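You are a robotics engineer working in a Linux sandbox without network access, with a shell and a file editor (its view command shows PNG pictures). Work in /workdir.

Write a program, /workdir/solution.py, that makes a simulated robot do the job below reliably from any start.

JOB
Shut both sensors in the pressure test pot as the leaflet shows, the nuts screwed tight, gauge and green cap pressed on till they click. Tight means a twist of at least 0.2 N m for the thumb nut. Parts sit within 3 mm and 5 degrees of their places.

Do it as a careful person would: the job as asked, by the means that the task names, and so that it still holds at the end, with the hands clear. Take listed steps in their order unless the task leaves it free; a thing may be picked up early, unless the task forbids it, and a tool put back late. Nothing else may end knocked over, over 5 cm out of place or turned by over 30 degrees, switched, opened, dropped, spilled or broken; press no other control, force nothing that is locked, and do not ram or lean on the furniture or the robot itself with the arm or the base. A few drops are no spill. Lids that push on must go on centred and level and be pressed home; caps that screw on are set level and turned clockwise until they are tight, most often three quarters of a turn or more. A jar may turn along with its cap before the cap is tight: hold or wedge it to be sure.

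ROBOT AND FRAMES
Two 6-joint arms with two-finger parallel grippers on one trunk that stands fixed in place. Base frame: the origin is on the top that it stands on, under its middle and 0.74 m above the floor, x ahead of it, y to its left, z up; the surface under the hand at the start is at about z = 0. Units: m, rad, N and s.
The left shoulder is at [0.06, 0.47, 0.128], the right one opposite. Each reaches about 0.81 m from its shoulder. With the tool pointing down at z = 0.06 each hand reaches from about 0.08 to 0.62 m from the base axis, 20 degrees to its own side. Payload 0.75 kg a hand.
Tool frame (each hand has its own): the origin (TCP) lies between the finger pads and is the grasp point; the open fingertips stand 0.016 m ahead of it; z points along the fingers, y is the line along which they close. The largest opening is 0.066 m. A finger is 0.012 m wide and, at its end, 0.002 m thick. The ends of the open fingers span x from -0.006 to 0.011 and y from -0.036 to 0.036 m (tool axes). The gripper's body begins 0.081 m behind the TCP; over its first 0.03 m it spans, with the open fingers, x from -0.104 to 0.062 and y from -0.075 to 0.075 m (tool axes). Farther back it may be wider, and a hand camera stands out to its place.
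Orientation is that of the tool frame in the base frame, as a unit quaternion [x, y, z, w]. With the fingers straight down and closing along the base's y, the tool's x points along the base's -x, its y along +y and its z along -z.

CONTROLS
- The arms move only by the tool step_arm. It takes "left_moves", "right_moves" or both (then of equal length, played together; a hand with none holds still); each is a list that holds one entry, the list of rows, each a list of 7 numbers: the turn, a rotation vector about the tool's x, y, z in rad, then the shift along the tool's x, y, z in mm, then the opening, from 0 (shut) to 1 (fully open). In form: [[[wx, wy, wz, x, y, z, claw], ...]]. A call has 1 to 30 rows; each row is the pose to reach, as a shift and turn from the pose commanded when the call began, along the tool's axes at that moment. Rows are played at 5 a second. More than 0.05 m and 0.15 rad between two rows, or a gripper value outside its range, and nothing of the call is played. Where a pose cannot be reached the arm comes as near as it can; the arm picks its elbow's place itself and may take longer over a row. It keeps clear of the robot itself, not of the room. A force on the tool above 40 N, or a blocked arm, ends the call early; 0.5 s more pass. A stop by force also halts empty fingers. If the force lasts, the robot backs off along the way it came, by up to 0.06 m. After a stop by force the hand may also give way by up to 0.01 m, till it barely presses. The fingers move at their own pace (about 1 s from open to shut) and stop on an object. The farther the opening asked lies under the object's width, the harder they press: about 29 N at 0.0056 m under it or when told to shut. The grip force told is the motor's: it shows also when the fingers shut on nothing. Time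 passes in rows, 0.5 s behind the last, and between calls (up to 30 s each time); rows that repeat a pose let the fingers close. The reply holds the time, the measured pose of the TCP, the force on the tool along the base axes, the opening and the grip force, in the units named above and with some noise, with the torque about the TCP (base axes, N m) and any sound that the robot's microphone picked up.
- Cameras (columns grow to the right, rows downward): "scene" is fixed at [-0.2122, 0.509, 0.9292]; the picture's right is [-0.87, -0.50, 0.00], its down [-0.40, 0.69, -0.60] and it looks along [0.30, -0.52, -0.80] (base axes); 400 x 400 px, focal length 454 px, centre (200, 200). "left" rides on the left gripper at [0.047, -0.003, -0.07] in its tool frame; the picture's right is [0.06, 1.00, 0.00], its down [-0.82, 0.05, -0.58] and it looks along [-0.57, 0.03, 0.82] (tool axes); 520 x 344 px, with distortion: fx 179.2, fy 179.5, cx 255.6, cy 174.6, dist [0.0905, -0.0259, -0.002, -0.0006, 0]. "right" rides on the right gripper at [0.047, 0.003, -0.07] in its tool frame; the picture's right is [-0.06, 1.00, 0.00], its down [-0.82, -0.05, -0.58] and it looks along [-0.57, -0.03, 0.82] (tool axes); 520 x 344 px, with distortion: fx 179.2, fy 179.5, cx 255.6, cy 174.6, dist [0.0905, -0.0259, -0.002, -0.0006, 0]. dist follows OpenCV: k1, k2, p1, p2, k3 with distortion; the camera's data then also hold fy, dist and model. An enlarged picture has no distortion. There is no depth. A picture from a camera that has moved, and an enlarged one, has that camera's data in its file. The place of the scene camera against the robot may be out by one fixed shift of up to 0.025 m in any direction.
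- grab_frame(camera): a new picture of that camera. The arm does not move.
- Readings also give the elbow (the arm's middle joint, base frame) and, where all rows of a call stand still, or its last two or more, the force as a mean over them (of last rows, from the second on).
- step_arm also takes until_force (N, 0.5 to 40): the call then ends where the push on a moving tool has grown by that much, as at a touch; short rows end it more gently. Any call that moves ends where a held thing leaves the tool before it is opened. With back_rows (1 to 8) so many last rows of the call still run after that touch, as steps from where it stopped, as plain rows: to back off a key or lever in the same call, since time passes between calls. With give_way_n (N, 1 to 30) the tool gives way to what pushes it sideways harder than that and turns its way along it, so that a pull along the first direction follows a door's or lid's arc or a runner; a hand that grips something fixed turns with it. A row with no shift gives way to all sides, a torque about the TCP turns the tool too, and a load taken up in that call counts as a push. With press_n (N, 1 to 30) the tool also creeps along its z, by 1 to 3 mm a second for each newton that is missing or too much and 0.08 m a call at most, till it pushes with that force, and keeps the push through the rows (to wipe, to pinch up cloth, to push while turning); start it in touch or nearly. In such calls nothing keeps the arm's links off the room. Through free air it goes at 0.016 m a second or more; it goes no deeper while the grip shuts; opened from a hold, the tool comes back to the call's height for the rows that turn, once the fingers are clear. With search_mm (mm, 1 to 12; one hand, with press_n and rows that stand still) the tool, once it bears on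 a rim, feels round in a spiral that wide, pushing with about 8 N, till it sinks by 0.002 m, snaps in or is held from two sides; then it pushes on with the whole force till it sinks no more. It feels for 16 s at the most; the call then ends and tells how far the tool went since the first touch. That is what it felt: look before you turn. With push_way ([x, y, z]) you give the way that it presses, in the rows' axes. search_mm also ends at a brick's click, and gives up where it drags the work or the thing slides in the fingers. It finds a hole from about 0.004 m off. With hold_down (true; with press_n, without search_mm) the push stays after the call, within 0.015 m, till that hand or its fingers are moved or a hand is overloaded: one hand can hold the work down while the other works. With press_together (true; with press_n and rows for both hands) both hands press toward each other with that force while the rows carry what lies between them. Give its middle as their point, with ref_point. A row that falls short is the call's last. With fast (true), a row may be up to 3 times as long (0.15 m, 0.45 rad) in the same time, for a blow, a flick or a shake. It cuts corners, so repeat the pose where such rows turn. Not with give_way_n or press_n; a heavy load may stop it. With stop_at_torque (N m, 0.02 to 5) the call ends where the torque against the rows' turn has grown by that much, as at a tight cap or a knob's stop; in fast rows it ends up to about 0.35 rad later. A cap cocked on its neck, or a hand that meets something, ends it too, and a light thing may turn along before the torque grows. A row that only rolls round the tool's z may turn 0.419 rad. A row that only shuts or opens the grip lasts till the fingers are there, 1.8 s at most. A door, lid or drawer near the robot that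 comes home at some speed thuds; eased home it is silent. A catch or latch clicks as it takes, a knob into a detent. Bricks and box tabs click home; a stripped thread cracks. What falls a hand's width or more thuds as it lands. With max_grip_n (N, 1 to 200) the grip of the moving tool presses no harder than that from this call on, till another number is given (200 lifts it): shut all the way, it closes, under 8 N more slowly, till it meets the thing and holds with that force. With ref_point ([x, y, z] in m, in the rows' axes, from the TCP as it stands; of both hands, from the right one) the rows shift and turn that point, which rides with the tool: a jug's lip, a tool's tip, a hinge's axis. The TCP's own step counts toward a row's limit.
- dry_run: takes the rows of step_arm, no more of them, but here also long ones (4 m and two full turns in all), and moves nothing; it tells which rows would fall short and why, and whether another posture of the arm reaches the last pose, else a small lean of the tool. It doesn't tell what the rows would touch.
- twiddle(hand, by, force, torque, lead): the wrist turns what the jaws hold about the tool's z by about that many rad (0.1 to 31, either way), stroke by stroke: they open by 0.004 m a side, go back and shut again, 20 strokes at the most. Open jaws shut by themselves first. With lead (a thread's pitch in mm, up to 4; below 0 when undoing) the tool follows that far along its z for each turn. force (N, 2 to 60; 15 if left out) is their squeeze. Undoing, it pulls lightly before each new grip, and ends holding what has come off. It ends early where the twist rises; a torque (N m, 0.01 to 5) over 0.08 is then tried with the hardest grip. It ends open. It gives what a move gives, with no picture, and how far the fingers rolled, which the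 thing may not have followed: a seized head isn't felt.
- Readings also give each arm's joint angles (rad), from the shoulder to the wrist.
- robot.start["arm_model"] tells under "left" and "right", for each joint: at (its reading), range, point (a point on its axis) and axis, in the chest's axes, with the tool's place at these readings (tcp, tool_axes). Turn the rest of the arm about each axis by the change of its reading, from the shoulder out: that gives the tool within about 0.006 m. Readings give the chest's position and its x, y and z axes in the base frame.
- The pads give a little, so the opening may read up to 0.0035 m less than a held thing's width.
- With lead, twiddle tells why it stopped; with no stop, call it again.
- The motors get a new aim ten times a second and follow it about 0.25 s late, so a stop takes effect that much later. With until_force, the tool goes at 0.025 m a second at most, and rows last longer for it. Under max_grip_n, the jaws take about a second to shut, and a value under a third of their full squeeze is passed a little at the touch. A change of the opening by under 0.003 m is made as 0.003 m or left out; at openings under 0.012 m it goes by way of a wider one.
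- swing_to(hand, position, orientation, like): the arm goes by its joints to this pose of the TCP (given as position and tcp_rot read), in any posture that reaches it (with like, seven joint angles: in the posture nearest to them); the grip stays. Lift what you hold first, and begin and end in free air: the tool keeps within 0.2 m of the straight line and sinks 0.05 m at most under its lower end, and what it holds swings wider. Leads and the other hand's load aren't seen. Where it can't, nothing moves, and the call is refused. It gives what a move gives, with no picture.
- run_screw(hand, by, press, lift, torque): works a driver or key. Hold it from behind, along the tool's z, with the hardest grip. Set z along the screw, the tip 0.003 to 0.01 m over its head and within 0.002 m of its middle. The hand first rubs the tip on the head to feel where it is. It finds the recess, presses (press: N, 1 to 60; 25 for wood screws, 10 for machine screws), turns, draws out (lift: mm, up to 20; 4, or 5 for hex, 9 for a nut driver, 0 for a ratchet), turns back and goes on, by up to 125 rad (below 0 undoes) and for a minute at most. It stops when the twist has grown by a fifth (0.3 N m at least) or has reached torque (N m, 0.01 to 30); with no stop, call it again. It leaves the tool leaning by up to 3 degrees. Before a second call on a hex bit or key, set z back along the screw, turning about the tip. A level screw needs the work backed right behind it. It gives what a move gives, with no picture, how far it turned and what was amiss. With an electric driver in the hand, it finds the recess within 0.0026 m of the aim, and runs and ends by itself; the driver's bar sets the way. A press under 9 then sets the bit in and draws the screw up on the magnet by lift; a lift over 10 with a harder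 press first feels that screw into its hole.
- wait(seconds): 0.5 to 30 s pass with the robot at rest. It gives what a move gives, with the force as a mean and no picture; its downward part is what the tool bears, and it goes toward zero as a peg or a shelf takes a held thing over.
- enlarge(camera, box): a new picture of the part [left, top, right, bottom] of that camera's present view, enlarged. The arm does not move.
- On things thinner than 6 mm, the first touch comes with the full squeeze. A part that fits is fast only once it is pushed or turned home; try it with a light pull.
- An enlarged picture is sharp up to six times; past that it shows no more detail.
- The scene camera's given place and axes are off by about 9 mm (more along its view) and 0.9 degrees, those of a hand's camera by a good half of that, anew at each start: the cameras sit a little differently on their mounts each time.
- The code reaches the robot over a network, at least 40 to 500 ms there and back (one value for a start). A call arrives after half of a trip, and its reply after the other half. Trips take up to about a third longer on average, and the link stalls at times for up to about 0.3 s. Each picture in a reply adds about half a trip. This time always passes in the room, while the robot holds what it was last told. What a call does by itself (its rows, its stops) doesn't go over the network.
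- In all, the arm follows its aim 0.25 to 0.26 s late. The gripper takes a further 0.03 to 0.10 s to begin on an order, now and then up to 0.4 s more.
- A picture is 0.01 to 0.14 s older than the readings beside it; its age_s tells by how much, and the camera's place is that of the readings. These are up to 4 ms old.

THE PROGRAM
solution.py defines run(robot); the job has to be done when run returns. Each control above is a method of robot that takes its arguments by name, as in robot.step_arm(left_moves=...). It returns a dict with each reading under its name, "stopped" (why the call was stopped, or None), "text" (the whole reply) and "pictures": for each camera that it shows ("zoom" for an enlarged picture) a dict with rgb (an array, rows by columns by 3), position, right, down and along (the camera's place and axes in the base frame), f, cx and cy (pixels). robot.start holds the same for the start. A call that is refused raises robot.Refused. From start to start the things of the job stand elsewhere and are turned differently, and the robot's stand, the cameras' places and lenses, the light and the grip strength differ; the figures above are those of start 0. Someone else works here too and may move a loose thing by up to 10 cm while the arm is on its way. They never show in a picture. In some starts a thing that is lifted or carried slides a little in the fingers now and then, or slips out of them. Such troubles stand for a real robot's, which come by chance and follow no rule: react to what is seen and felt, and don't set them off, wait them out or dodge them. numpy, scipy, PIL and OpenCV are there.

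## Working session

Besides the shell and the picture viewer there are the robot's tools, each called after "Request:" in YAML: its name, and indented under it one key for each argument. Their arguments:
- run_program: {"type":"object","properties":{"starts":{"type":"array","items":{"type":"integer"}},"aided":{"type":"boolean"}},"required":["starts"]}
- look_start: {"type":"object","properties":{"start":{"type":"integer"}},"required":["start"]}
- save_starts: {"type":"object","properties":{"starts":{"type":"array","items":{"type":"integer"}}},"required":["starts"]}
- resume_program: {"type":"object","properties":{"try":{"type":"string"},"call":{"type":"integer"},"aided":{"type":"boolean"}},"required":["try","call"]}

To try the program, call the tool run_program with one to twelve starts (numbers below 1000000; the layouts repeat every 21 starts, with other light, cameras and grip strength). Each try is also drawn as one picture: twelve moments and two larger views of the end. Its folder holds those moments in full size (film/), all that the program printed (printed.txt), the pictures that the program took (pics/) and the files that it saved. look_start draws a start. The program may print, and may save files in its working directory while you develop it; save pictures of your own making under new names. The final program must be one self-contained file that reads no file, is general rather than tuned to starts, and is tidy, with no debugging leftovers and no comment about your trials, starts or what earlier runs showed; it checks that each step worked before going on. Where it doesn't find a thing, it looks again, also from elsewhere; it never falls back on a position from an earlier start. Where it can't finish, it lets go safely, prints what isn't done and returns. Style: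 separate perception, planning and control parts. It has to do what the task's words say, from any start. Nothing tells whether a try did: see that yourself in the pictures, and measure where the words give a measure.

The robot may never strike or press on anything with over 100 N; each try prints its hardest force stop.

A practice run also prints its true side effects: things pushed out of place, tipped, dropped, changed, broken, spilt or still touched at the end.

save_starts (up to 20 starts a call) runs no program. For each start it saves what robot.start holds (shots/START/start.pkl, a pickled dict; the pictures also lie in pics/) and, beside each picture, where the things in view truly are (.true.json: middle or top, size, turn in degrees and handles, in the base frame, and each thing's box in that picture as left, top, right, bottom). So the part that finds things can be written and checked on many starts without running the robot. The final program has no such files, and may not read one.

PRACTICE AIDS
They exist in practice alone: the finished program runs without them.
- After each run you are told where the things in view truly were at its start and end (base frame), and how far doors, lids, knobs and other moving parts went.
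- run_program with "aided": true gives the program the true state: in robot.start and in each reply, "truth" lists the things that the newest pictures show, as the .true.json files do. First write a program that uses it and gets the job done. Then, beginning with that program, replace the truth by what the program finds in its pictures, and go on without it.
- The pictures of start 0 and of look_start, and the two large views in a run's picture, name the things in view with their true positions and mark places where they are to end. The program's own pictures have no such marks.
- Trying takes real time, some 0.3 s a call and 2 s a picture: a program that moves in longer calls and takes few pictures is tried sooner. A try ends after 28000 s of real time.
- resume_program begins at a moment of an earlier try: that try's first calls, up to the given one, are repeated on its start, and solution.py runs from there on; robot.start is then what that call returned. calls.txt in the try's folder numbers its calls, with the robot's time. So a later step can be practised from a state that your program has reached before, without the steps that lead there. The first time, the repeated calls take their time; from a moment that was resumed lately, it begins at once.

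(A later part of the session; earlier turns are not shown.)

```bash
cd /workdir && cat src/c_perception.py
```

```text
# ======================================================================
# Perception: one joint estimate of the parts' poses and of the arms' and
# cameras' own errors, corrected by fitting outlines to pictures.
# ======================================================================

def spread(rotation, position):
    """Six standard deviations from degrees and mm, each given as one number or three."""
    return np.r_[np.ones(3) * rotation * DEG, np.ones(3) * position]


def read_pose(reading, hand):
    return pose(np.array(reading[hand + '_position']) * 1000,
                Rotation.from_quat(reading[hand + '_tcp_rot']).as_matrix())


def picture_pose(picture):
    axes = np.c_[picture['right'], picture['down'], picture['along']]
    return pose(np.array(picture['position']) * 1000, Rotation.from_matrix(axes).as_matrix())


class Belief:
    """A Kalman filter over a tree of frames: hands, cameras and parts."""

    JOINT_DOUBT = np.r_[np.full(6, 3.0 * DEG), np.array([0.0, 0.5, 0.5, 0.3, 0.5, 0.0]) * DEG + 1e-6]
    SLACK = spread(0.1, 0.4)
    MOUNT_DOUBT = {'scene': spread(1.0, 15), 'left': spread(0.7, 6), 'right': spread(0.7, 6)}

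    def __init__(self, start):
        self.mean, self.slots, self.parents, self.cov = {}, {}, {}, np.zeros((0, 0))
        self.chains, self.joints, self.mounts, self.openings = {}, {}, {}, {}
        self.parts, self.clutter, self.cache = {}, [], {}
        chest = pose(np.array(start['chest position']) * 1000,
                     Rotation.from_matrix(np.array(start['chest axes']).T).as_matrix())
        for hand in HANDS:
            self.chains[hand] = Chain(start['arm_model'][hand], chest)
            self.enter(hand, np.eye(4), self.SLACK)
            self.joints[hand] = self.chains[hand].home
        self.sense(start)
        for camera in self.MOUNT_DOUBT:
            carrier = self.chains[camera].forward(self.joints[camera])[0] if camera in HANDS else np.eye(4)
            self.mounts[camera] = inverse(carrier) @ picture_pose(start['pictures'][camera])
        self.forget()

    def forget(self):
        """Drops all that has been learnt from pictures."""
        self.parts.clear()
        for hand in HANDS:
            self.enter(hand + ' joints', np.zeros(12), self.JOINT_DOUBT)
            self.enter(hand, np.eye(4), self.SLACK)
        for camera, doubt in self.MOUNT_DOUBT.items():
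            self.enter(camera + ' camera', self.mounts[camera], doubt, camera if camera in HANDS else None)

    def enter(self, name, mean, doubt, parent=None):
        """Sets a frame anew, independent of all else."""
        if name not in self.slots:
            self.slots[name] = slice(len(self.cov), len(self.cov) + len(doubt))
            self.cov = np.pad(self.cov, (0, len(doubt)))
        slot = self.slots[name]
        self.cov[slot, :] = self.cov[:, slot] = 0
        self.cov[slot, slot] = np.diag(doubt ** 2)
        self.mean[name], self.parents[name] = mean, parent

    def put(self, name, T, doubt, parent=None):
        self.enter(name, T, doubt, parent)
        self.parts[name] = SHAPES[kind_of(name)]

    def loosen(self, name, doubt):
        slot = self.slots[name]
        self.cov[slot, slot] += np.diag(doubt ** 2)

    def attach(self, name, parent):
        """From now on the part moves with another frame; it stays where it is."""
        self.mean[name], rows = self.relative(parent, name)
        self.parents[name] = parent
        slot = self.slots[name]
        self.cov[slot, :] = rows @ self.cov
        self.cov[:, slot] = self.cov @ rows.T

    def sense(self, reading):
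        """Takes in the arms' readings."""
        for hand in HANDS:
            q = np.array(reading[hand + '_joint angles'])[Chain.JOINTS]
            T, J, _ = self.chains[hand].forward(q)
            weights = np.r_[np.full(3, 1 / 6e-4), np.full(3, 1 / 0.04)]
            miss = step_of(inverse(T) @ read_pose(reading, hand))
            rows = np.vstack([J * weights[:, None], np.eye(6) / 4e-4])
            self.move_joints(hand, q + np.linalg.lstsq(rows, np.r_[miss * weights, np.zeros(6)], rcond=None)[0])
            self.openings[hand] = reading[hand + '_gripper_width'] * 1000

    def move_joints(self, hand, q):
        """What the arm's error had beyond its model fades as the arm moves on."""
        kept = np.exp(-length(q - self.joints[hand]) / 0.5)
        slot = self.slots[hand]
        self.joints[hand] = q
        self.mean[hand] = step_pose(kept * step_of(self.mean[hand]))
        self.cov[slot, :] *= kept
        self.cov[:, slot] *= kept
        self.cov[slot, slot] += np.diag((1 - kept ** 2) * self.SLACK ** 2)

    def arm(self, hand, q):
        """The tool's true pose at the readings q, its Jacobian by the arm's errors, and the joints' places."""
        errors = self.mean[hand + ' joints']
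        key = q.tobytes() + errors.tobytes()
        if self.cache.get(hand, (None,))[0] != key:
            T, J, _ = self.chains[hand].forward(q)
            levers = -T[2, :3] @ J[3:] / 400
            T, J, pivots = self.chains[hand].forward(q + errors[:6] + errors[6:] * levers)
            self.cache[hand] = key, (T, np.c_[J, J * levers], pivots)
        return self.cache[hand][1]

    def joints_for(self, hand, T, near=None):
        """The readings at which the tool is truly at T, or None."""
        chain = self.chains[hand]
        q = chain.solve(T) if near is None else near
        for _ in range(3):
            if q is not None:
                q = chain.refine(chain.forward(q)[0] @ inverse(self.tool_at(hand, q)) @ T, q)
        return q

    def tool_at(self, hand, q):
        return self.arm(hand, q)[0] @ self.mean[hand]

    def where(self, name):
        if name in HANDS:
            return self.tool_at(name, self.joints[name])
        return np.eye(4) if name is None else self.where(self.parents[name]) @ self.mean[name]

    def jacobian(self, name):
        """How the frame steps, in its own axes, with each entry of the state."""
        J = np.zeros((6, len(self.cov)))
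        if name is not None:
            if name in HANDS:
                J[:, self.slots[name + ' joints']] = self.arm(name, self.joints[name])[1]
            else:
                J = self.jacobian(self.parents[name])
            J = adjoint(inverse(self.mean[name])) @ J
            J[:, self.slots[name]] += np.eye(6)
        return J

    def between(self, base, name):
        return inverse(self.where(base)) @ self.where(name)

    def relative(self, base, name):
        T = self.between(base, name)
        return T, self.jacobian(name) - adjoint(inverse(T)) @ self.jacobian(base)

    def doubt(self, base, name):
        """The standard deviations of one frame against another."""
        J = self.relative(base, name)[1]
        return np.sqrt(np.diag(J @ self.cov @ J.T))

    def corrected(self, mean, change):
        self.mean = {name: value + change[self.slots[name]] if value.ndim == 1
                     else value @ step_pose(change[self.slots[name]]) for name, value in mean.items()}

    def learn(self, J, miss, doubt):
        """Takes in that J times the state's error is `miss`, give or take `doubt`."""
        gain = self.cov @ J.T @ np.linalg.inv(J @ self.cov @ J.T + np.diag(doubt ** 2))
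        self.corrected(self.mean, gain @ miss)
        self.cov -= gain @ J @ self.cov
        self.cov = (self.cov + self.cov.T) / 2

    def tie(self, camera, name, doubt):
        """Takes in that the part is within `doubt` of the line of sight on which it is believed to be."""
        T, J = self.relative(camera, name)
        across = np.linalg.svd((T[:3, :3].T @ T[:3, 3])[None])[2][1:]
        self.learn(across @ J[3:], np.zeros(2), np.full(2, doubt))

    def limbs(self, hand, q):
        """Poses and shapes of an arm, without its gripper."""
        pivots = self.arm(hand, q)[2]
        shoulder, elbow, wrist = pivots[[1, 2, 4]]
        return [link(shoulder * (1, 1, 0), shoulder + 35 * UP, 62), link(shoulder, elbow, 48), link(elbow, wrist, 36)]

    def arm_bodies(self, hand, q=None):
        q = self.joints[hand] if q is None else q
        return [(self.tool_at(hand, q), shape) for shape in gripper(round(self.openings[hand]))] + self.limbs(hand, q)

    def carried_by(self, frame):
        return [name for name in self.parts if self.parents[name] == frame]

    def blockers(self):
        """Poses and shapes of all that may hide a part from a camera."""
        bodies = [(self.where(name), shape) for name, shape in self.parts.items()] + MAST
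        return bodies + [body for hand in HANDS for body in self.arm_bodies(hand)]


class View:
    """An undistorted picture, made ready for finding edges."""

    def __init__(self, belief, camera, picture):
        self.camera, self.frame = camera, camera + ' camera'
        self.f, self.centre = picture['f'], np.array([picture['cx'], picture['cy']]) - 0.5
        self.size = np.array(picture['rgb'].shape[1::-1])
        self.colour = cv2.GaussianBlur(picture['rgb'].astype(np.float32), (0, 0), 0.7)
        logs = np.log(self.colour + 12)
        self.tone = np.dstack([logs.mean(axis=2), logs[..., 0] - logs[..., 1], logs[..., 2] - logs[..., 1]])
        if camera in HANDS:
            tool = picture_pose(picture) @ inverse(belief.mounts[camera])
            q = belief.chains[camera].refine(tool, belief.joints[camera])
            belief.move_joints(camera, belief.joints[camera] if q is None else q)
        self.joints, self.openings = dict(belief.joints), dict(belief.openings)

    def flatten_shadows(self):
        """Leaves no edges within what is dark."""
        level = cv2.threshold((self.tone[..., 0] * 40).astype(np.uint8), 0, 1, cv2.THRESH_OTSU)[0] / 40
        self.tone[..., 0] = np.maximum(self.tone[..., 0], level - 0.1)

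    def pixels(self, points):
        return points[..., :2] / np.maximum(points[..., 2:], 1e-3) * self.f + self.centre

    def rays(self, pixels):
        return np.c_[(pixels - self.centre) / self.f, np.ones(len(pixels))]

    def holds(self, pixels, border=3):
        return np.all((pixels > border) & (pixels < self.size - 1 - border), axis=-1)


def sample(image, pixels):
    pixels = pixels.astype(np.float32)
    return cv2.remap(image, pixels[..., 0], pixels[..., 1], cv2.INTER_LINEAR, borderMode=cv2.BORDER_REPLICATE)


def cast(bodies, camera, rays):
    """For each ray of the camera: the depth, the skin and the solid that it meets first."""
    depth, skin, met = np.full(len(rays), np.inf), np.zeros(len(rays), int), np.zeros(len(rays), np.int64)
    directions = unit(rays)
    for T, shape in bodies:
        A = inverse(T) @ camera
        eye, middle = A[:3, 3], A[:3, :3].T @ (shape.middle - A[:3, 3])
        ahead = np.maximum(directions @ middle, 0)
        near = np.nonzero(middle @ middle - ahead ** 2 < shape.radius ** 2)[0]
        if not len(near):
            continue
        local = rays[near] @ A[:3, :3].T
        for solid in shape.solids:
            with np.errstate(divide='ignore', invalid='ignore'):
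                t, on_top = solid.hit(eye, local)
            first = t < depth[near]
            which = near[first]
            depth[which], met[which] = t[first], id(solid)
            skin[which] = np.where(on_top[first], SKIN_NUMBER[solid.top], SKIN_NUMBER[solid.skin])
    return depth, skin, met


class Outline:
    """The points of a shape at which the view should show an edge, and the contrast due there."""

    SPACING = 6.0

    def __init__(self, view, camera, T, shape, bodies):
        self.view = view
        A = inverse(camera) @ T
        eye = inverse(A)[:3, 3]
        spacing = self.SPACING * max(length(eye - shape.middle), 60) / view.f
        edges = [solid.edges(eye, min(spacing, shape.radius / 6)) for solid in shape.solids]
        owners = np.concatenate([np.full(len(e[0]), id(solid), np.int64) for e, solid in zip(edges, shape.solids)])
        self.points, self.tangents = (np.vstack(column) for column in zip(*edges))
        self.marks = np.concatenate([np.full(len(e[0]), solid.aside) for e, solid in zip(edges, shape.solids)])
        self.weights = np.zeros((len(self.points), 4))
        self.project(A)
        owners = owners[self.keep((self.local[:, 2] > 15) & view.holds(self.pixels))]
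        count = len(owners)
        sides = np.vstack([self.pixels - 0.25 * self.normals, self.pixels + 0.25 * self.normals])
        depth, skin, met = (column.reshape(2, count) for column in cast(bodies, camera, view.rays(sides)))
        before, after = SKIN_WEIGHTS[skin]
        self.weights = np.c_[after[:, :3] - before[:, :3], np.maximum(before[:, 3], after[:, 3])]
        own = met == owners
        self.outward = own[0] * 1.0 - own[1]
        stepped = (skin[0] != skin[1]) | ((np.minimum(depth, 1e6).max(axis=0) > self.local[:, 2] + 8)
                                          & (self.weights[:, 3] > 0.5))
        kept = own.any(axis=0) & stepped & (depth.min(axis=0) > self.local[:, 2] - 3.2) & self.weights.any(axis=1)
        self.outward = self.outward[self.keep(kept)]

    def __len__(self):
        return len(self.points)

    def keep(self, which):
        for name in ('points', 'tangents', 'marks', 'weights', 'local', 'pixels', 'normals'):
            setattr(self, name, getattr(self, name)[which])
        return which

    def project(self, A):
        """Sees the points with the shape at A in the camera's frame."""
        self.A, self.local = A, apply(A, self.points)
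        self.pixels = self.view.pixels(self.local)
        along = unit(self.view.pixels(apply(A, self.points + 0.01 * self.tangents)) - self.pixels)
        self.normals = np.c_[-along[:, 1], along[:, 0]]

    def slopes(self, directions):
        """How far the pixels move along these directions with a step of the shape."""
        z = self.local[:, 2:]
        g = np.c_[directions, -(directions * self.local[:, :2]).sum(axis=1, keepdims=True) / z] * self.view.f / z
        g = g @ self.A[:3, :3]
        return np.c_[np.cross(self.points, g), g]

    def contrast(self, steps):
        return np.einsum('ntc,nc->nt', steps, self.weights[:, :3]) + np.abs(steps[..., 0]) * self.weights[:, 3:]

    def best_shift(self, cov, flows):
        """The likeliest mean shift in the picture that the covariance allows; each point flows its own way."""
        reach = 3.5 * np.sqrt(np.diag(cov)) + 1
        pitch = max(1.0, reach.max() / 20)
        shifts = np.stack(np.meshgrid(*[np.arange(-r, r + pitch, pitch) for r in reach]), axis=-1).reshape(-1, 2)
        tone = cv2.GaussianBlur(self.view.tone, (0, 0), 0.7 * pitch)
        pixels, across = self.pixels[:, None] + shifts @ flows.transpose(0, 2, 1), 1.2 * pitch * self.normals[:, None]
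        votes = np.clip(self.contrast(sample(tone, pixels + across) - sample(tone, pixels - across)), -0.1, 0.3)
        unlikely = np.einsum('ni,ij,nj->n', shifts, np.linalg.inv(cov + np.eye(2)), shifts)
        return shifts[np.argmax(votes.mean(axis=0) - 0.002 * unlikely)]

    def offsets(self, reach):
        """How far along its normal each point has its edge, and that edge's contrast if it has one."""
        t = np.arange(-np.ceil(reach) - 1.5, np.ceil(reach) + 1.6, 0.5)
        line = self.pixels[:, None] + t[:, None] * self.normals[:, None]
        along = (self.normals[:, ::-1] * (1, -1))[:, None]
        tone, colour = (sum(sample(image, line + k * along) for k in (-1, 0, 1)) / 3
                        for image in (self.view.tone, self.view.colour))
        t, rows = t[2:-2], np.arange(len(self))
        contrast = self.contrast(tone[:, 4:] - tone[:, :-4])
        slope = np.linalg.norm(colour[:, 3:-1] - colour[:, 1:-3], axis=2)
        rough = np.argmax(contrast * np.exp(-0.5 * (t / reach) ** 2), axis=1)
        peak = np.clip(np.argmax(slope * (np.abs(np.arange(len(t)) - rough[:, None]) <= 2), axis=1), 1, len(t) - 2)
        a, b, c = (slope[rows, peak + k] for k in (-1, 0, 1))
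        offsets = t[peak] + 0.25 * np.clip((a - c) / np.minimum(a - 2 * b + c, -1e-6), -2, 2)
        return offsets, contrast[rows, rough] * ((contrast[rows, rough] > 0.06) & (b > 1.5) & (b >= a) & (b >= c))


class Fit:
    """Fits a shape to a view, searching as far as it may be off unless it is known to be `near`.

    The belief changes only with accept()."""

    FLOOR = np.diag(spread(0.08, 0.08) ** 2)

    def __init__(self, belief, view, name, shape=None, near=False, start=np.zeros(6)):
        self.belief, self.view, self.name, self.near = belief, view, name, near
        self.shape = shape or belief.parts[name]
        self.count, self.share, self.marks, self.marked, self.surprise, self.strength = 0, 0.0, 0, 0.0, 0.0, 0.0
        self.mean = belief.mean
        J = belief.relative(view.frame, name)[1]
        self.prior = J @ belief.cov @ J.T + np.diag(spread(1e-3, 1e-3) ** 2)
        self.gain = belief.cov @ J.T @ np.linalg.inv(self.prior)
        self.take(start)
        self.run()
        belief.mean = self.mean

    def or_better(self):
        """The strongest of this fit and of those that begin at the corners of its doubt."""
        sizes, axes = np.linalg.eigh(self.prior[3:, 3:])
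        corners = {tuple(np.where(sizes > 1, signs, 0)) for signs in itertools.product((-1.2, 1.2), repeat=3)}
        gain = self.prior[:, 3:] @ axes / np.sqrt(sizes)
        starts = [gain @ corner for corner in sorted(corners)]
        if self.marks and self.prior[2, 2] > (2 * DEG) ** 2:
            starts += [side * self.prior[2] / np.sqrt(self.prior[2, 2]) for side in (-1.2, 1.2)]
        fits = [Fit(self.belief, self.view, self.name, self.shape, start=start) for start in starts]
        return max([self] + fits, key=Fit.merit)

    def merit(self):
        return (self.strength + 0.03 * self.marked) * (self.count >= 12) - 0.001 * self.surprise

    def trace(self):
        belief = self.belief
        T = belief.where(self.name)
        bodies = belief.blockers() if self.name in belief.parts else [(T, self.shape)]
        return Outline(self.view, belief.where(self.view.frame), T, self.shape, bodies)

    def take(self, step):
        self.step = step
        self.belief.corrected(self.mean, self.gain @ step)
        return self.belief.between(self.view.frame, self.name)

    def run(self):
        outline = self.trace()
        if len(outline) < 8:
            return
        flows = np.stack([outline.slopes(np.tile(axis, (len(outline), 1))) for axis in np.eye(2)], axis=1)
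        flow = flows.mean(axis=0)
        cov, rest = flow @ self.prior @ flow.T, self.prior
        if np.trace(cov) > 1.5 and not self.near:
            gain = self.prior @ flow.T @ np.linalg.inv(cov + np.eye(2) * max(0.5, np.trace(cov) / 400))
            self.take(self.step + gain @ outline.best_shift(cov, flows @ gain))
            rest = self.prior - gain @ flow @ self.prior
            outline = self.trace()
        if len(outline) < 8:
            return
        G = outline.slopes(outline.normals)
        reach = np.clip(2.5 * np.sqrt(np.einsum('ni,ij,nj->n', G, rest, G).mean()), 3, 4 if self.near else 16)
        least = max(2.0, 2.5 * self.swell(outline))
        while reach > least:
            outline.project(self.take(self.improve(outline, reach)))
            reach *= 0.65
        outline = self.trace()
        self.count = len(outline)
        if self.count < 8:
            return
        for _ in range(2):
            outline.project(self.take(self.improve(outline, least)))
        self.outline = outline
        self.share, self.marks = float(np.mean(self.agreeing)), outline.marks.sum()
        self.marked = (self.agreeing & outline.marks).sum() / max(self.marks, 12)
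        self.surprise = float(self.softened()[0] @ np.linalg.solve(self.prior, self.softened()[0]))

    def swell(self, outline):
        """By how many pixels edges may look larger or smaller than life."""
        return np.hypot(0.15, self.shape.roughness * self.view.f / outline.local[:, 2].mean())

    def improve(self, outline, reach):
        """One robust least-squares step. The seventh unknown is how much larger than life edges look."""
        offsets, contrast = outline.offsets(reach)
        found = contrast > 0
        G = np.c_[outline.slopes(outline.normals), outline.outward]
        target = offsets + G[:, :6] @ self.step
        swell = self.swell(outline)
        prior = np.pad(np.linalg.inv(self.prior), (0, 1))
        x, scale = np.r_[self.step, 0.0], reach / 2.5
        for _ in range(6):
            weights = found / (1 + ((target - G @ x) / scale) ** 2) ** 2 / (0.75 * scale) ** 2
            H, b = G.T @ (G * weights[:, None]), G.T @ (weights * target)
            H[6, 6] += 1 / swell ** 2
            x = np.linalg.solve(H + prior, b)
        self.information = H[:6, :6] - np.outer(H[:6, 6], H[6, :6]) / H[6, 6]
        self.pull = b[:6] - H[:6, 6] * b[6] / H[6, 6]
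        self.agreeing = found & (np.abs(target - G @ x) < max(0.8, 3 * swell))
        self.strength = float(np.mean(np.minimum(contrast, 0.4) * self.agreeing))
        return x[:6]

    def softened(self):
        """The step and its covariance, allowing for a model that is not quite exact."""
        soften = np.linalg.inv(np.eye(6) + self.information @ self.FLOOR)
        cov = np.linalg.inv(np.linalg.inv(self.prior) + soften @ self.information)
        return cov @ soften @ self.pull, cov

    def accept(self):
        step, cov = self.softened()
        self.take(step)
        belief = self.belief
        belief.cov -= self.gain @ (self.prior - cov) @ self.gain.T
        belief.cov = (belief.cov + belief.cov.T) / 2


class Eyes:
    """Takes pictures and keeps the belief true to them."""

    SHARES = {'base': 0.4, 'gauge': 0.35, 'holder': 0.4, 'sensor': 0.4, 'leaflet': 0.4, 'nut': 0.45, 'cap': 0.4}

    def __init__(self, robot, belief):
        self.robot, self.belief = robot, belief
        self.lenses = robot.start['pictures']
        self.denied = set()

    def box(self, camera, points):
        """The part of the camera's picture that shows these points."""
        lens = self.lenses[camera]
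        size = np.array(lens['rgb'].shape[1::-1], float)
        local = apply(inverse(self.belief.where(camera + ' camera')), points)
        xy = local[:, :2] / np.maximum(local[:, 2:], 10)
        k1, k2 = lens.get('dist', (0, 0))[:2]
        r2 = np.minimum((xy ** 2).sum(axis=1, keepdims=True), 2.0)
        pixels = np.clip(xy * (1 + k1 * r2 + k2 * r2 ** 2) * lens['f'] + (lens['cx'], lens['cy']), 0, size)
        low, high = pixels.min(axis=0), pixels.max(axis=0)
        half = size / 2 * np.clip(((high - low + 16) / size).max(), 1 / 5, 1)
        middle = np.clip((low + high) / 2, half, size - half)
        return np.round(np.r_[middle - half, middle + half]).astype(int).tolist()

    def view(self, camera, points=None):
        """A picture of these points, or of all that the camera sees."""
        box = [0, 0, *self.lenses[camera]['rgb'].shape[1::-1]] if points is None else self.box(camera, points)
        return View(self.belief, camera, self.robot.enlarge(camera=camera, box=box)['pictures']['zoom'])

    def good(self, fit):
        """Whether enough of the outline is there, and enough of the marks that tell how the part is turned."""
        return (fit.count >= 12 and fit.share >= self.SHARES.get(kind_of(fit.name), 0.55) and fit.surprise < 30
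                and (fit.marks < 40 or fit.marked > 0.28))

    def judge(self, fit):
        """Whether a fit shows its part; if so, that is learnt from."""
        good = self.good(fit)
        if good:
            fit.accept()
            self.denied.discard(fit.name)
        elif fit.count >= 25 and fit.share < 0.15:
            self.denied.add(fit.name)
        return good

    def confirm(self, view, name, near=False):
        return self.judge(Fit(self.belief, view, name, near=near))

    def follow(self, view, name, doubt):
        """As confirm, but the part may have moved or turned by `doubt`, if the view shows enough of it to tell."""
        fit = Fit(self.belief, view, name)
        twisted = name == 'lid' and fit.marks >= 8 and fit.marked < 0.25
        if self.good(fit) and not twisted or fit.count < (80 if name == 'base' else 0):
            return self.judge(fit)
        cov = self.belief.cov.copy()
        self.belief.loosen(name, doubt)
        moved = Fit(self.belief, view, name)
        moved = moved.or_better() if moved.count >= 12 else moved
        if self.good(moved) and (not self.good(fit) or moved.marked > 0.5):
            return self.judge(moved)
        self.belief.cov = cov
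        return self.judge(fit)

    def look(self, camera, *names):
        """Takes a picture of these parts and tells which parts it shows."""
        belief = self.belief
        view = self.view(camera, np.vstack([apply(belief.where(name), belief.parts[name].points) for name in names]))
        seen = set()
        for name in sorted(belief.parts, key=lambda name: name not in names):
            if name not in names:
                found = name != 'leaflet' and self.confirm(view, name)
            else:
                found = self.follow(view, name, spread(5, 4) if belief.parents[name] else spread((0, 0, 6), (6, 6, 0)))
            if found:
                seen.add(name)
        return seen

    def measure_fingers(self, hand):
        """Learns how the camera sits on the hand from where it sees the fingers."""
        opening = self.belief.openings[hand]
        shape = Shape(finger(1, opening), finger(-1, opening))
        view = self.view(hand, apply(self.belief.where(hand), shape.points[shape.points[:, 2] > -20]))
        view.flatten_shadows()
        for _ in range(2):
            fit = Fit(self.belief, view, hand, shape).or_better()
            if fit.share > 0.5:
                fit.accept()
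```

```bash
cd /workdir && cat src/d_finder.py
```

```text
# ======================================================================
# Perception: finding parts on the table by their colour and footprint.
# ======================================================================

# Each colour's range against the table: lightness, red against green, blue against green.
COLOURS = {
    'table': ((-0.5, -0.035, -0.05), (0.4, 0.04, 0.04)),
    'grey': ((-0.65, -0.09, 0.055), (1, 0.02, 0.25)),
    'white': ((0.02, -0.09, 0.055), (1, 0.02, 0.25)),
    'black': ((-3, -0.12, -0.1), (-0.62, 0.13, 0.28)),
    'red': ((-2, 0.5, -0.25), (0.5, 2, 0.3)),
    'blue': ((-2, -2, 0.35), (0.6, -0.25, 2)),
    'green': ((-2, -2, -2), (0.4, -0.25, -0.1)),
    'yellow': ((-2, -0.05, -2), (0.8, 0.4, -0.3)),
    'glass': ((-0.8, -0.33, 0.0), (0.3, -0.055, 0.17)),
    'wood': ((-1.1, 0.08, -0.3), (0.3, 0.27, 0.0)),
}


class Footprint:
    """How a part looks from above: a patch of colour at a height, with none of it beyond `margin`.

    `size` is a ring's two radii, or a rectangle's two sides if it has `yaws`. Its
    `marks` are spots of a skin that tell how it is turned. It is sought up to `slant` from straight down."""

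    CELL = 2.5

    def __init__(self, colour, height, size, margin, yaws=0, marks=None, slant=50):
        self.colour, self.height, self.marks, self.slant = colour, height, marks, slant
        self.yaws = np.arange(max(yaws, 1)) * np.pi / max(yaws, 1)
        extent = int(((np.hypot(*size) / 2 if yaws else size[1]) + margin + 12) / self.CELL)
        x, y = np.meshgrid(*[np.arange(-extent, extent + 1) * self.CELL] * 2)
        self.stencils = []
        for yaw in self.yaws:
            if yaws:
                beyond = np.maximum(np.abs(x * np.cos(yaw) + y * np.sin(yaw)) - size[0] / 2,
                                    np.abs(y * np.cos(yaw) - x * np.sin(yaw)) - size[1] / 2)
            else:
                beyond = np.maximum(np.hypot(x, y) - size[1], size[0] - np.hypot(x, y))
            masks = beyond <= 0, (beyond > margin) & (beyond < margin + 9)
            self.stencils.append([(mask / mask.sum()).astype(np.float32) for mask in masks])


FOOTPRINTS = {
    'base': Footprint('grey', 14, (-1, 72), 5, marks=('brass', [INLET + 20 * UP])),
    'lid': Footprint('blue', 13, (16, 71), 5, marks=('hole', [rod + 13.2 * UP for rod in RODS])),
    'barrel': Footprint('glass', 45, (38, 54), 26),
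    'upper seal': Footprint('red', 6, (45.5, 54), 4),
    'lower seal': Footprint('black', 12, (45.5, 52.5), 4),
    'cradle': Footprint('yellow', 14, (74, 42), 6, yaws=18),
    'gauge': Footprint('white', 48, (-1, 21), 3, slant=42),
    'sensor': Footprint('black', 27, (62, 12), 6, yaws=18, slant=35),
    'nut': Footprint('yellow', 10, (4, 12), 6, slant=42),
    'cap': Footprint('green', 9, (-1, 6), 6, slant=42),
}
FEET = {'lower seal': 9.0, 'gauge': 5.0, 'sensor': 4.0}
STOCK = ['base', 'lid', 'upper seal', 'lower seal', 'cradle', 'barrel', 'gauge', 'sensor 1', 'sensor 2',
         'nut 1', 'nut 2', 'nut 3', 'cap']


class Overlook:
    """What a whole picture shows of the table."""

    RANGE = 420.0
    COARSE = 4

    def __init__(self, belief, view):
        self.view, self.camera = view, belief.where(view.frame)
        self.height = self.camera[2, 3]
        tone = view.tone[::self.COARSE, ::self.COARSE]
        rows, columns = np.indices(tone.shape[:2])
        rays = view.rays(np.c_[columns.ravel(), rows.ravel()] * float(self.COARSE))
        depth = cast(belief.blockers(), self.camera, rays)[0]
        rays = rays @ self.camera[:3, :3].T
        ground = self.camera[:3, 3] - rays * self.height / np.minimum(rays[:, 2:], -1e-3)
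        near = np.isinf(depth) & (np.abs(ground[:, :2] - (180, 0)) < (200, 420)).all(axis=1)
        self.table = np.median(tone.reshape(-1, 3)[near if near.sum() > 200 else np.isinf(depth)], axis=0)
        tops = np.where(np.isinf(depth), 0, self.height + rays[:, 2] * np.minimum(depth, 1e4))
        tops = cv2.dilate(tops.reshape(rows.shape).astype(np.float32), np.ones((3, 3)))
        self.tops = cv2.resize(tops, tuple(view.size), interpolation=cv2.INTER_NEAREST)

    def mask(self, colour):
        low, high = COLOURS[colour]
        return np.all((self.view.tone > self.table + low) & (self.view.tone < self.table + high), axis=2)

    def read(self, image, points):
        """The image at these points, and whether nothing known hides them."""
        local = apply(inverse(self.camera), points)
        pixels = self.view.pixels(local)
        shown = (local[..., 2] > 20) & self.view.holds(pixels, 1) & (sample(self.tops, pixels) <= points[..., 2] + 1)
        return sample(image.astype(np.float32), pixels) * shown, shown.astype(np.float32)

    def is_steep(self, points, slant):
        """Whether these points are seen within `slant` degrees of straight down."""
        return np.linalg.norm(points[..., :2] - self.camera[:2, 3], axis=-1) < np.tan(slant * DEG) * self.height

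    def candidates(self, footprint, foot):
        """The poses at which the picture best matches a footprint, with their scores."""
        steps = np.arange(-self.RANGE, self.RANGE, footprint.CELL)
        x, y = np.meshgrid(steps, steps)
        points = np.dstack([x + self.camera[0, 3], y + self.camera[1, 3], np.full_like(x, footprint.height)])
        coloured, shown = self.read(self.mask(footprint.colour), points)
        ground = self.read(self.mask('table') | (self.mask('wood') & bool(foot)), points)[0]
        scores = []
        for patch, border in footprint.stencils:
            inside, seen, outside, bare, rim = (
                cv2.filter2D(image, -1, stencil, borderType=cv2.BORDER_CONSTANT) for image, stencil in
                ((coloured, patch), (shown, patch), (coloured, border), (ground, border), (shown, border)))
            scores.append((inside / np.maximum(seen, 0.7) - outside / np.maximum(rim, 0.3))
                          * (rim > 0.4) * (bare > 0.45 * rim))
        best = np.max(scores, axis=0) * self.is_steep(points, footprint.slant)
        peaks = np.argwhere((best > 0.35) & (best == cv2.dilate(best, np.ones((9, 9)))))
        found = [(best[i, j], pose((*points[i, j, :2], foot))
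                  @ turn(z=footprint.yaws[np.argmax([score[i, j] for score in scores])])) for i, j in peaks]
        return sorted(found, key=lambda candidate: -candidate[0])[:5]

    def turned_to_marks(self, T, skin, spots):
        """The pose turned so that the spots fall where the picture shows that skin best, or None."""
        poses = [T @ turn(z=angle) for angle in np.radians(np.arange(0, 360, 1.5))]
        strength = (self.view.tone - self.table) @ SKIN_WEIGHTS[SKIN_NUMBER[skin], :3]
        pixels = self.view.pixels(np.array([apply(inverse(self.camera) @ turned, spots) for turned in poses]))
        shown = self.view.holds(pixels) & (sample(self.tops, pixels) <= 1)
        values = sample(cv2.GaussianBlur(strength, (0, 0), 0.8), pixels)
        if shown.mean() < 0.4:
            return None
        scores = ((values - np.median(values[shown])) * shown).sum(axis=1) / len(spots)
        return poses[np.argmax(scores)] if scores.max() > 0.2 else None

    def leaflet_votes(self, poses):
        """How well the leaflet's white face, with table around it, fits each of these poses."""
        face = [(x, -97 + 131 * up, 265 * up) for x in np.linspace(-195, 195, 7) for up in (0.05, 0.3, 0.6, 0.9)]
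        around = [(x, -115, 0) for x in np.linspace(-195, 195, 7)]
        around += [(x, -97 + 131 * up, 265 * up) for x in (-228, 228) for up in (0.05, 0.2, 0.4, 0.6)]
        points = np.einsum('nij,kj->nki', poses[:, :3, :3], face + around) + poses[:, None, :3, 3]
        white, table, free = self.mask('grey'), self.mask('table'), self.tops < 1
        images = (1.5 * white - 1.5 * table - 0.5) * free, (1.2 * table - 0.8 * white) * free
        return np.concatenate([self.read(images[0], some[:, :len(face)])[0].sum(axis=1)
                               + self.read(images[1], some[:, len(face):])[0].sum(axis=1)
                               for some in np.array_split(points, len(points) // 20000 + 1)])


class Finder:
    """Enters parts into the belief when they are first seen, and drops those that other views deny."""

    VAGUE = 12.0

    def __init__(self, belief, eyes):
        self.belief, self.eyes = belief, eyes
        self.votes = {}
        self.first_doubts = belief.cov.copy()

    def missing(self, names=STOCK):
        return [name for name in names if name not in self.belief.parts or self.votes[name] < 2]

    def distrust(self, name):
        """From now on the part counts as missing until it is seen again."""
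        self.votes[name] = min(self.votes.get(name, 0), 1)
        self.eyes.denied.discard(name)

    def fit_in_turn(self, view, names, near=False):
        """Fits these parts one after the other. Gives how well the picture bears them out, and the fits."""
        support, fits = 0.0, []
        for name in names:
            fit = Fit(self.belief, view, name, near=near)
            if self.eyes.good(fit):
                fit.accept()
            support += min(fit.count, 60) * (fit.share - 0.3 if self.eyes.good(fit) else min(0.0, fit.share - 0.3))
            fits.append(fit)
        return support, fits

    def fit_known(self, view):
        """Fits all known parts. While the camera's place is in doubt the first fit may mislead the others,
        so each part is tried first and the best whole is kept, if there is a good one."""
        belief = self.belief
        known = [name for name in STOCK if name in belief.parts]
        firsts = [name for name in known if belief.doubt(view.frame, name)[3:].max() > self.VAGUE]
        if len(firsts) < 2:
            return self.fit_in_turn(view, known)[1]
        mean, cov = belief.mean, belief.cov
        outcomes = [(5.0, [], mean, cov)]
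        for first in firsts:
            belief.mean, belief.cov = mean, cov.copy()
            if self.eyes.good(Fit(belief, view, first)):
                support, fits = self.fit_in_turn(view, sorted(known, key=lambda name: name != first))
                outcomes.append((support, fits, belief.mean, belief.cov))
        _, fits, belief.mean, belief.cov = max(outcomes, key=lambda outcome: outcome[0])
        return fits

    def take_stock(self, view, names=STOCK):
        """Checks the parts that are known against a whole picture, and seeks those that are not."""
        belief, overlook = self.belief, Overlook(self.belief, view)
        for fit in self.fit_known(view):
            plain = fit.count >= 20 and overlook.is_steep(belief.where(fit.name)[:3, 3], 45)
            if self.eyes.good(fit):
                self.votes[fit.name] += 1
            elif plain and fit.share < 0.3 and fit.name in names:
                self.votes[fit.name] -= 1
                if self.votes[fit.name] <= 0:
                    del belief.parts[fit.name]
        overlook = Overlook(belief, view)
        for name in names:
            if name not in belief.parts and (kind_of(name) != 'sensor' or 'holder' in belief.parts):
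                if self.seek(overlook, name):
                    self.votes[name] = 1
                    overlook = Overlook(belief, view)
        if 'gauge' in belief.parts and 'holder' not in belief.parts:
            self.seek_holder(overlook)

    def review(self, views):
        """Goes through the pictures again from the present estimate, as large first corrections leave errors.
        Gives the least share of the parts in plain sight that one camera's pictures bear out."""
        belief, mean, share = self.belief, dict(self.belief.mean), 0.0
        for near in (True, False, True):
            belief.cov = np.pad(self.first_doubts, (0, len(belief.cov) - len(self.first_doubts)))
            belief.mean = belief.mean if near else mean
            for name in belief.parts:
                T, foot = belief.where(name), FEET.get(kind_of(name), 0.0)
                upright = pose((*T[:2, 3], foot if T[2, 3] > foot - 6 else 0.0)) @ turn(z=bearing(T[:3, 0]))
                belief.put(name, upright, spread((0.2, 0.2, 3), (10, 10, 0.4)))
            verdicts, names = {}, sorted(belief.parts, key=lambda name: -self.votes[name])
            for view in self.recalled(views):
                fits = self.fit_in_turn(view, names, near=True)[1] if near else self.fit_known(view)
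                verdicts.setdefault(view.camera, []).extend(self.eyes.good(fit) for fit in fits if fit.count >= 25)
            share = min((np.mean(verdict) for verdict in verdicts.values() if verdict), default=0.0)
            if near and share > 0.7:
                break
        return share

    def recalled(self, views):
        """These pictures, each with the arms believed to stand as they did then."""
        belief = self.belief
        joints, openings = dict(belief.joints), belief.openings
        for view in views + [None]:
            for hand in HANDS:
                belief.move_joints(hand, (view.joints if view else joints)[hand])
            belief.openings = dict(view.openings) if view else openings
            if view:
                yield view

    def seek(self, overlook, name):
        belief, footprint = self.belief, FOOTPRINTS[kind_of(name)]
        for _, T in overlook.candidates(footprint, FEET.get(kind_of(name), 0.0)):
            if self.try_at(overlook, name, T, footprint) and self.has_room(name):
                return self.eyes.confirm(overlook.view, name) or not belief.parts.pop(name)
            belief.parts.pop(name, None)
        return False

    def has_room(self, name):
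        """Whether the part is apart from the robot and from the other parts."""
        belief, T = self.belief, self.belief.where(name)
        others = [other for other in belief.parts if other not in (name, 'holder', 'leaflet')]
        bodies = MAST + [belief.limbs(hand, belief.joints[hand])[0] for hand in HANDS]
        bodies += [(belief.where(other), belief.parts[other]) for other in others]
        return all(gap_between(T, belief.parts[name], *body, 1.0) > -2 for body in bodies)

    def try_at(self, overlook, name, T, footprint):
        """Enters the part at about T if its outline is there."""
        belief, view = self.belief, overlook.view
        doubt = spread((0.2, 0.2, 5), (30, 30, 4 if T[2, 3] else 0.4))
        for slack in (5.0, 2.0):
            belief.put(name, T, doubt)
            cov = belief.cov.copy()
            belief.tie(view.frame, name, slack)
            fit = Fit(belief, view, name)
            T = T @ step_pose(fit.step * (0, 0, 1, 1, 1, 0))
            belief.cov = cov
            if footprint.marks and slack > 2:
                T = overlook.turned_to_marks(T, *footprint.marks)
            if T is None or fit.count < 12:
                return False
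        if not self.eyes.good(fit) or (footprint.marks and fit.marked < 0.4):
            return False
        belief.put(name, T, doubt)
        belief.tie(view.frame, name, 2.0)
        return True

    def seek_holder(self, overlook):
        """Enters the wooden holder and the sensors, which stand in it beside the gauge."""
        belief = self.belief
        backs = [(x - 46, y, 29) for x in (-57, -47, -15, -5) for y in (-17, 17)]
        T = overlook.turned_to_marks(belief.where('gauge'), 'black', backs)
        if T is None or not overlook.is_steep(T[:3, 3], 42):
            return
        places = {'holder': shift(-46, 0, -5), 'sensor 1': shift(-77, 17, -1), 'sensor 2': shift(-77, -17, -1)}
        for name, place in places.items():
            belief.put(name, inverse(belief.where('gauge')) @ T @ place, spread((0.2, 0.2, 3), (1.5, 3, 1)), 'gauge')
            belief.attach(name, None)
        found = all(self.eyes.confirm(overlook.view, name) for name in ('sensor 1', 'sensor 2'))
        for name in places:
            self.votes[name] = 1
            if not found:
                del belief.parts[name]

    def place_leaflet(self, views):
        """Enters the leaflet where these pictures agree that it is; the last one shows it best."""
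        grid = itertools.product(np.arange(-330, 640, 25), np.arange(-300, 301, 25), np.radians(np.arange(-40, 41, 10)))
        steps = np.array([(x, y, yaw + np.copysign(np.pi / 2, 150 - x)) for x, y, yaw in grid if abs(x - 150) > 220])
        overlooks = [Overlook(self.belief, view) for view in self.recalled(views)]
        for _ in range(2):
            poses = np.array([shift(x, y) @ turn(z=yaw) for x, y, yaw in steps])
            votes = sum(overlook.leaflet_votes(poses) for overlook in overlooks)
            steps = steps[np.argmax(votes)] + list(itertools.product(
                np.arange(-24, 25, 6), np.arange(-40, 41, 10), np.radians(np.arange(-10, 11, 2))))
        if votes.max() > 15:
            self.belief.put('leaflet', poses[np.argmax(votes)], spread((0.3, 0.3, 3), (25, 8, 1)))
            self.eyes.confirm(views[-1], 'leaflet')
```

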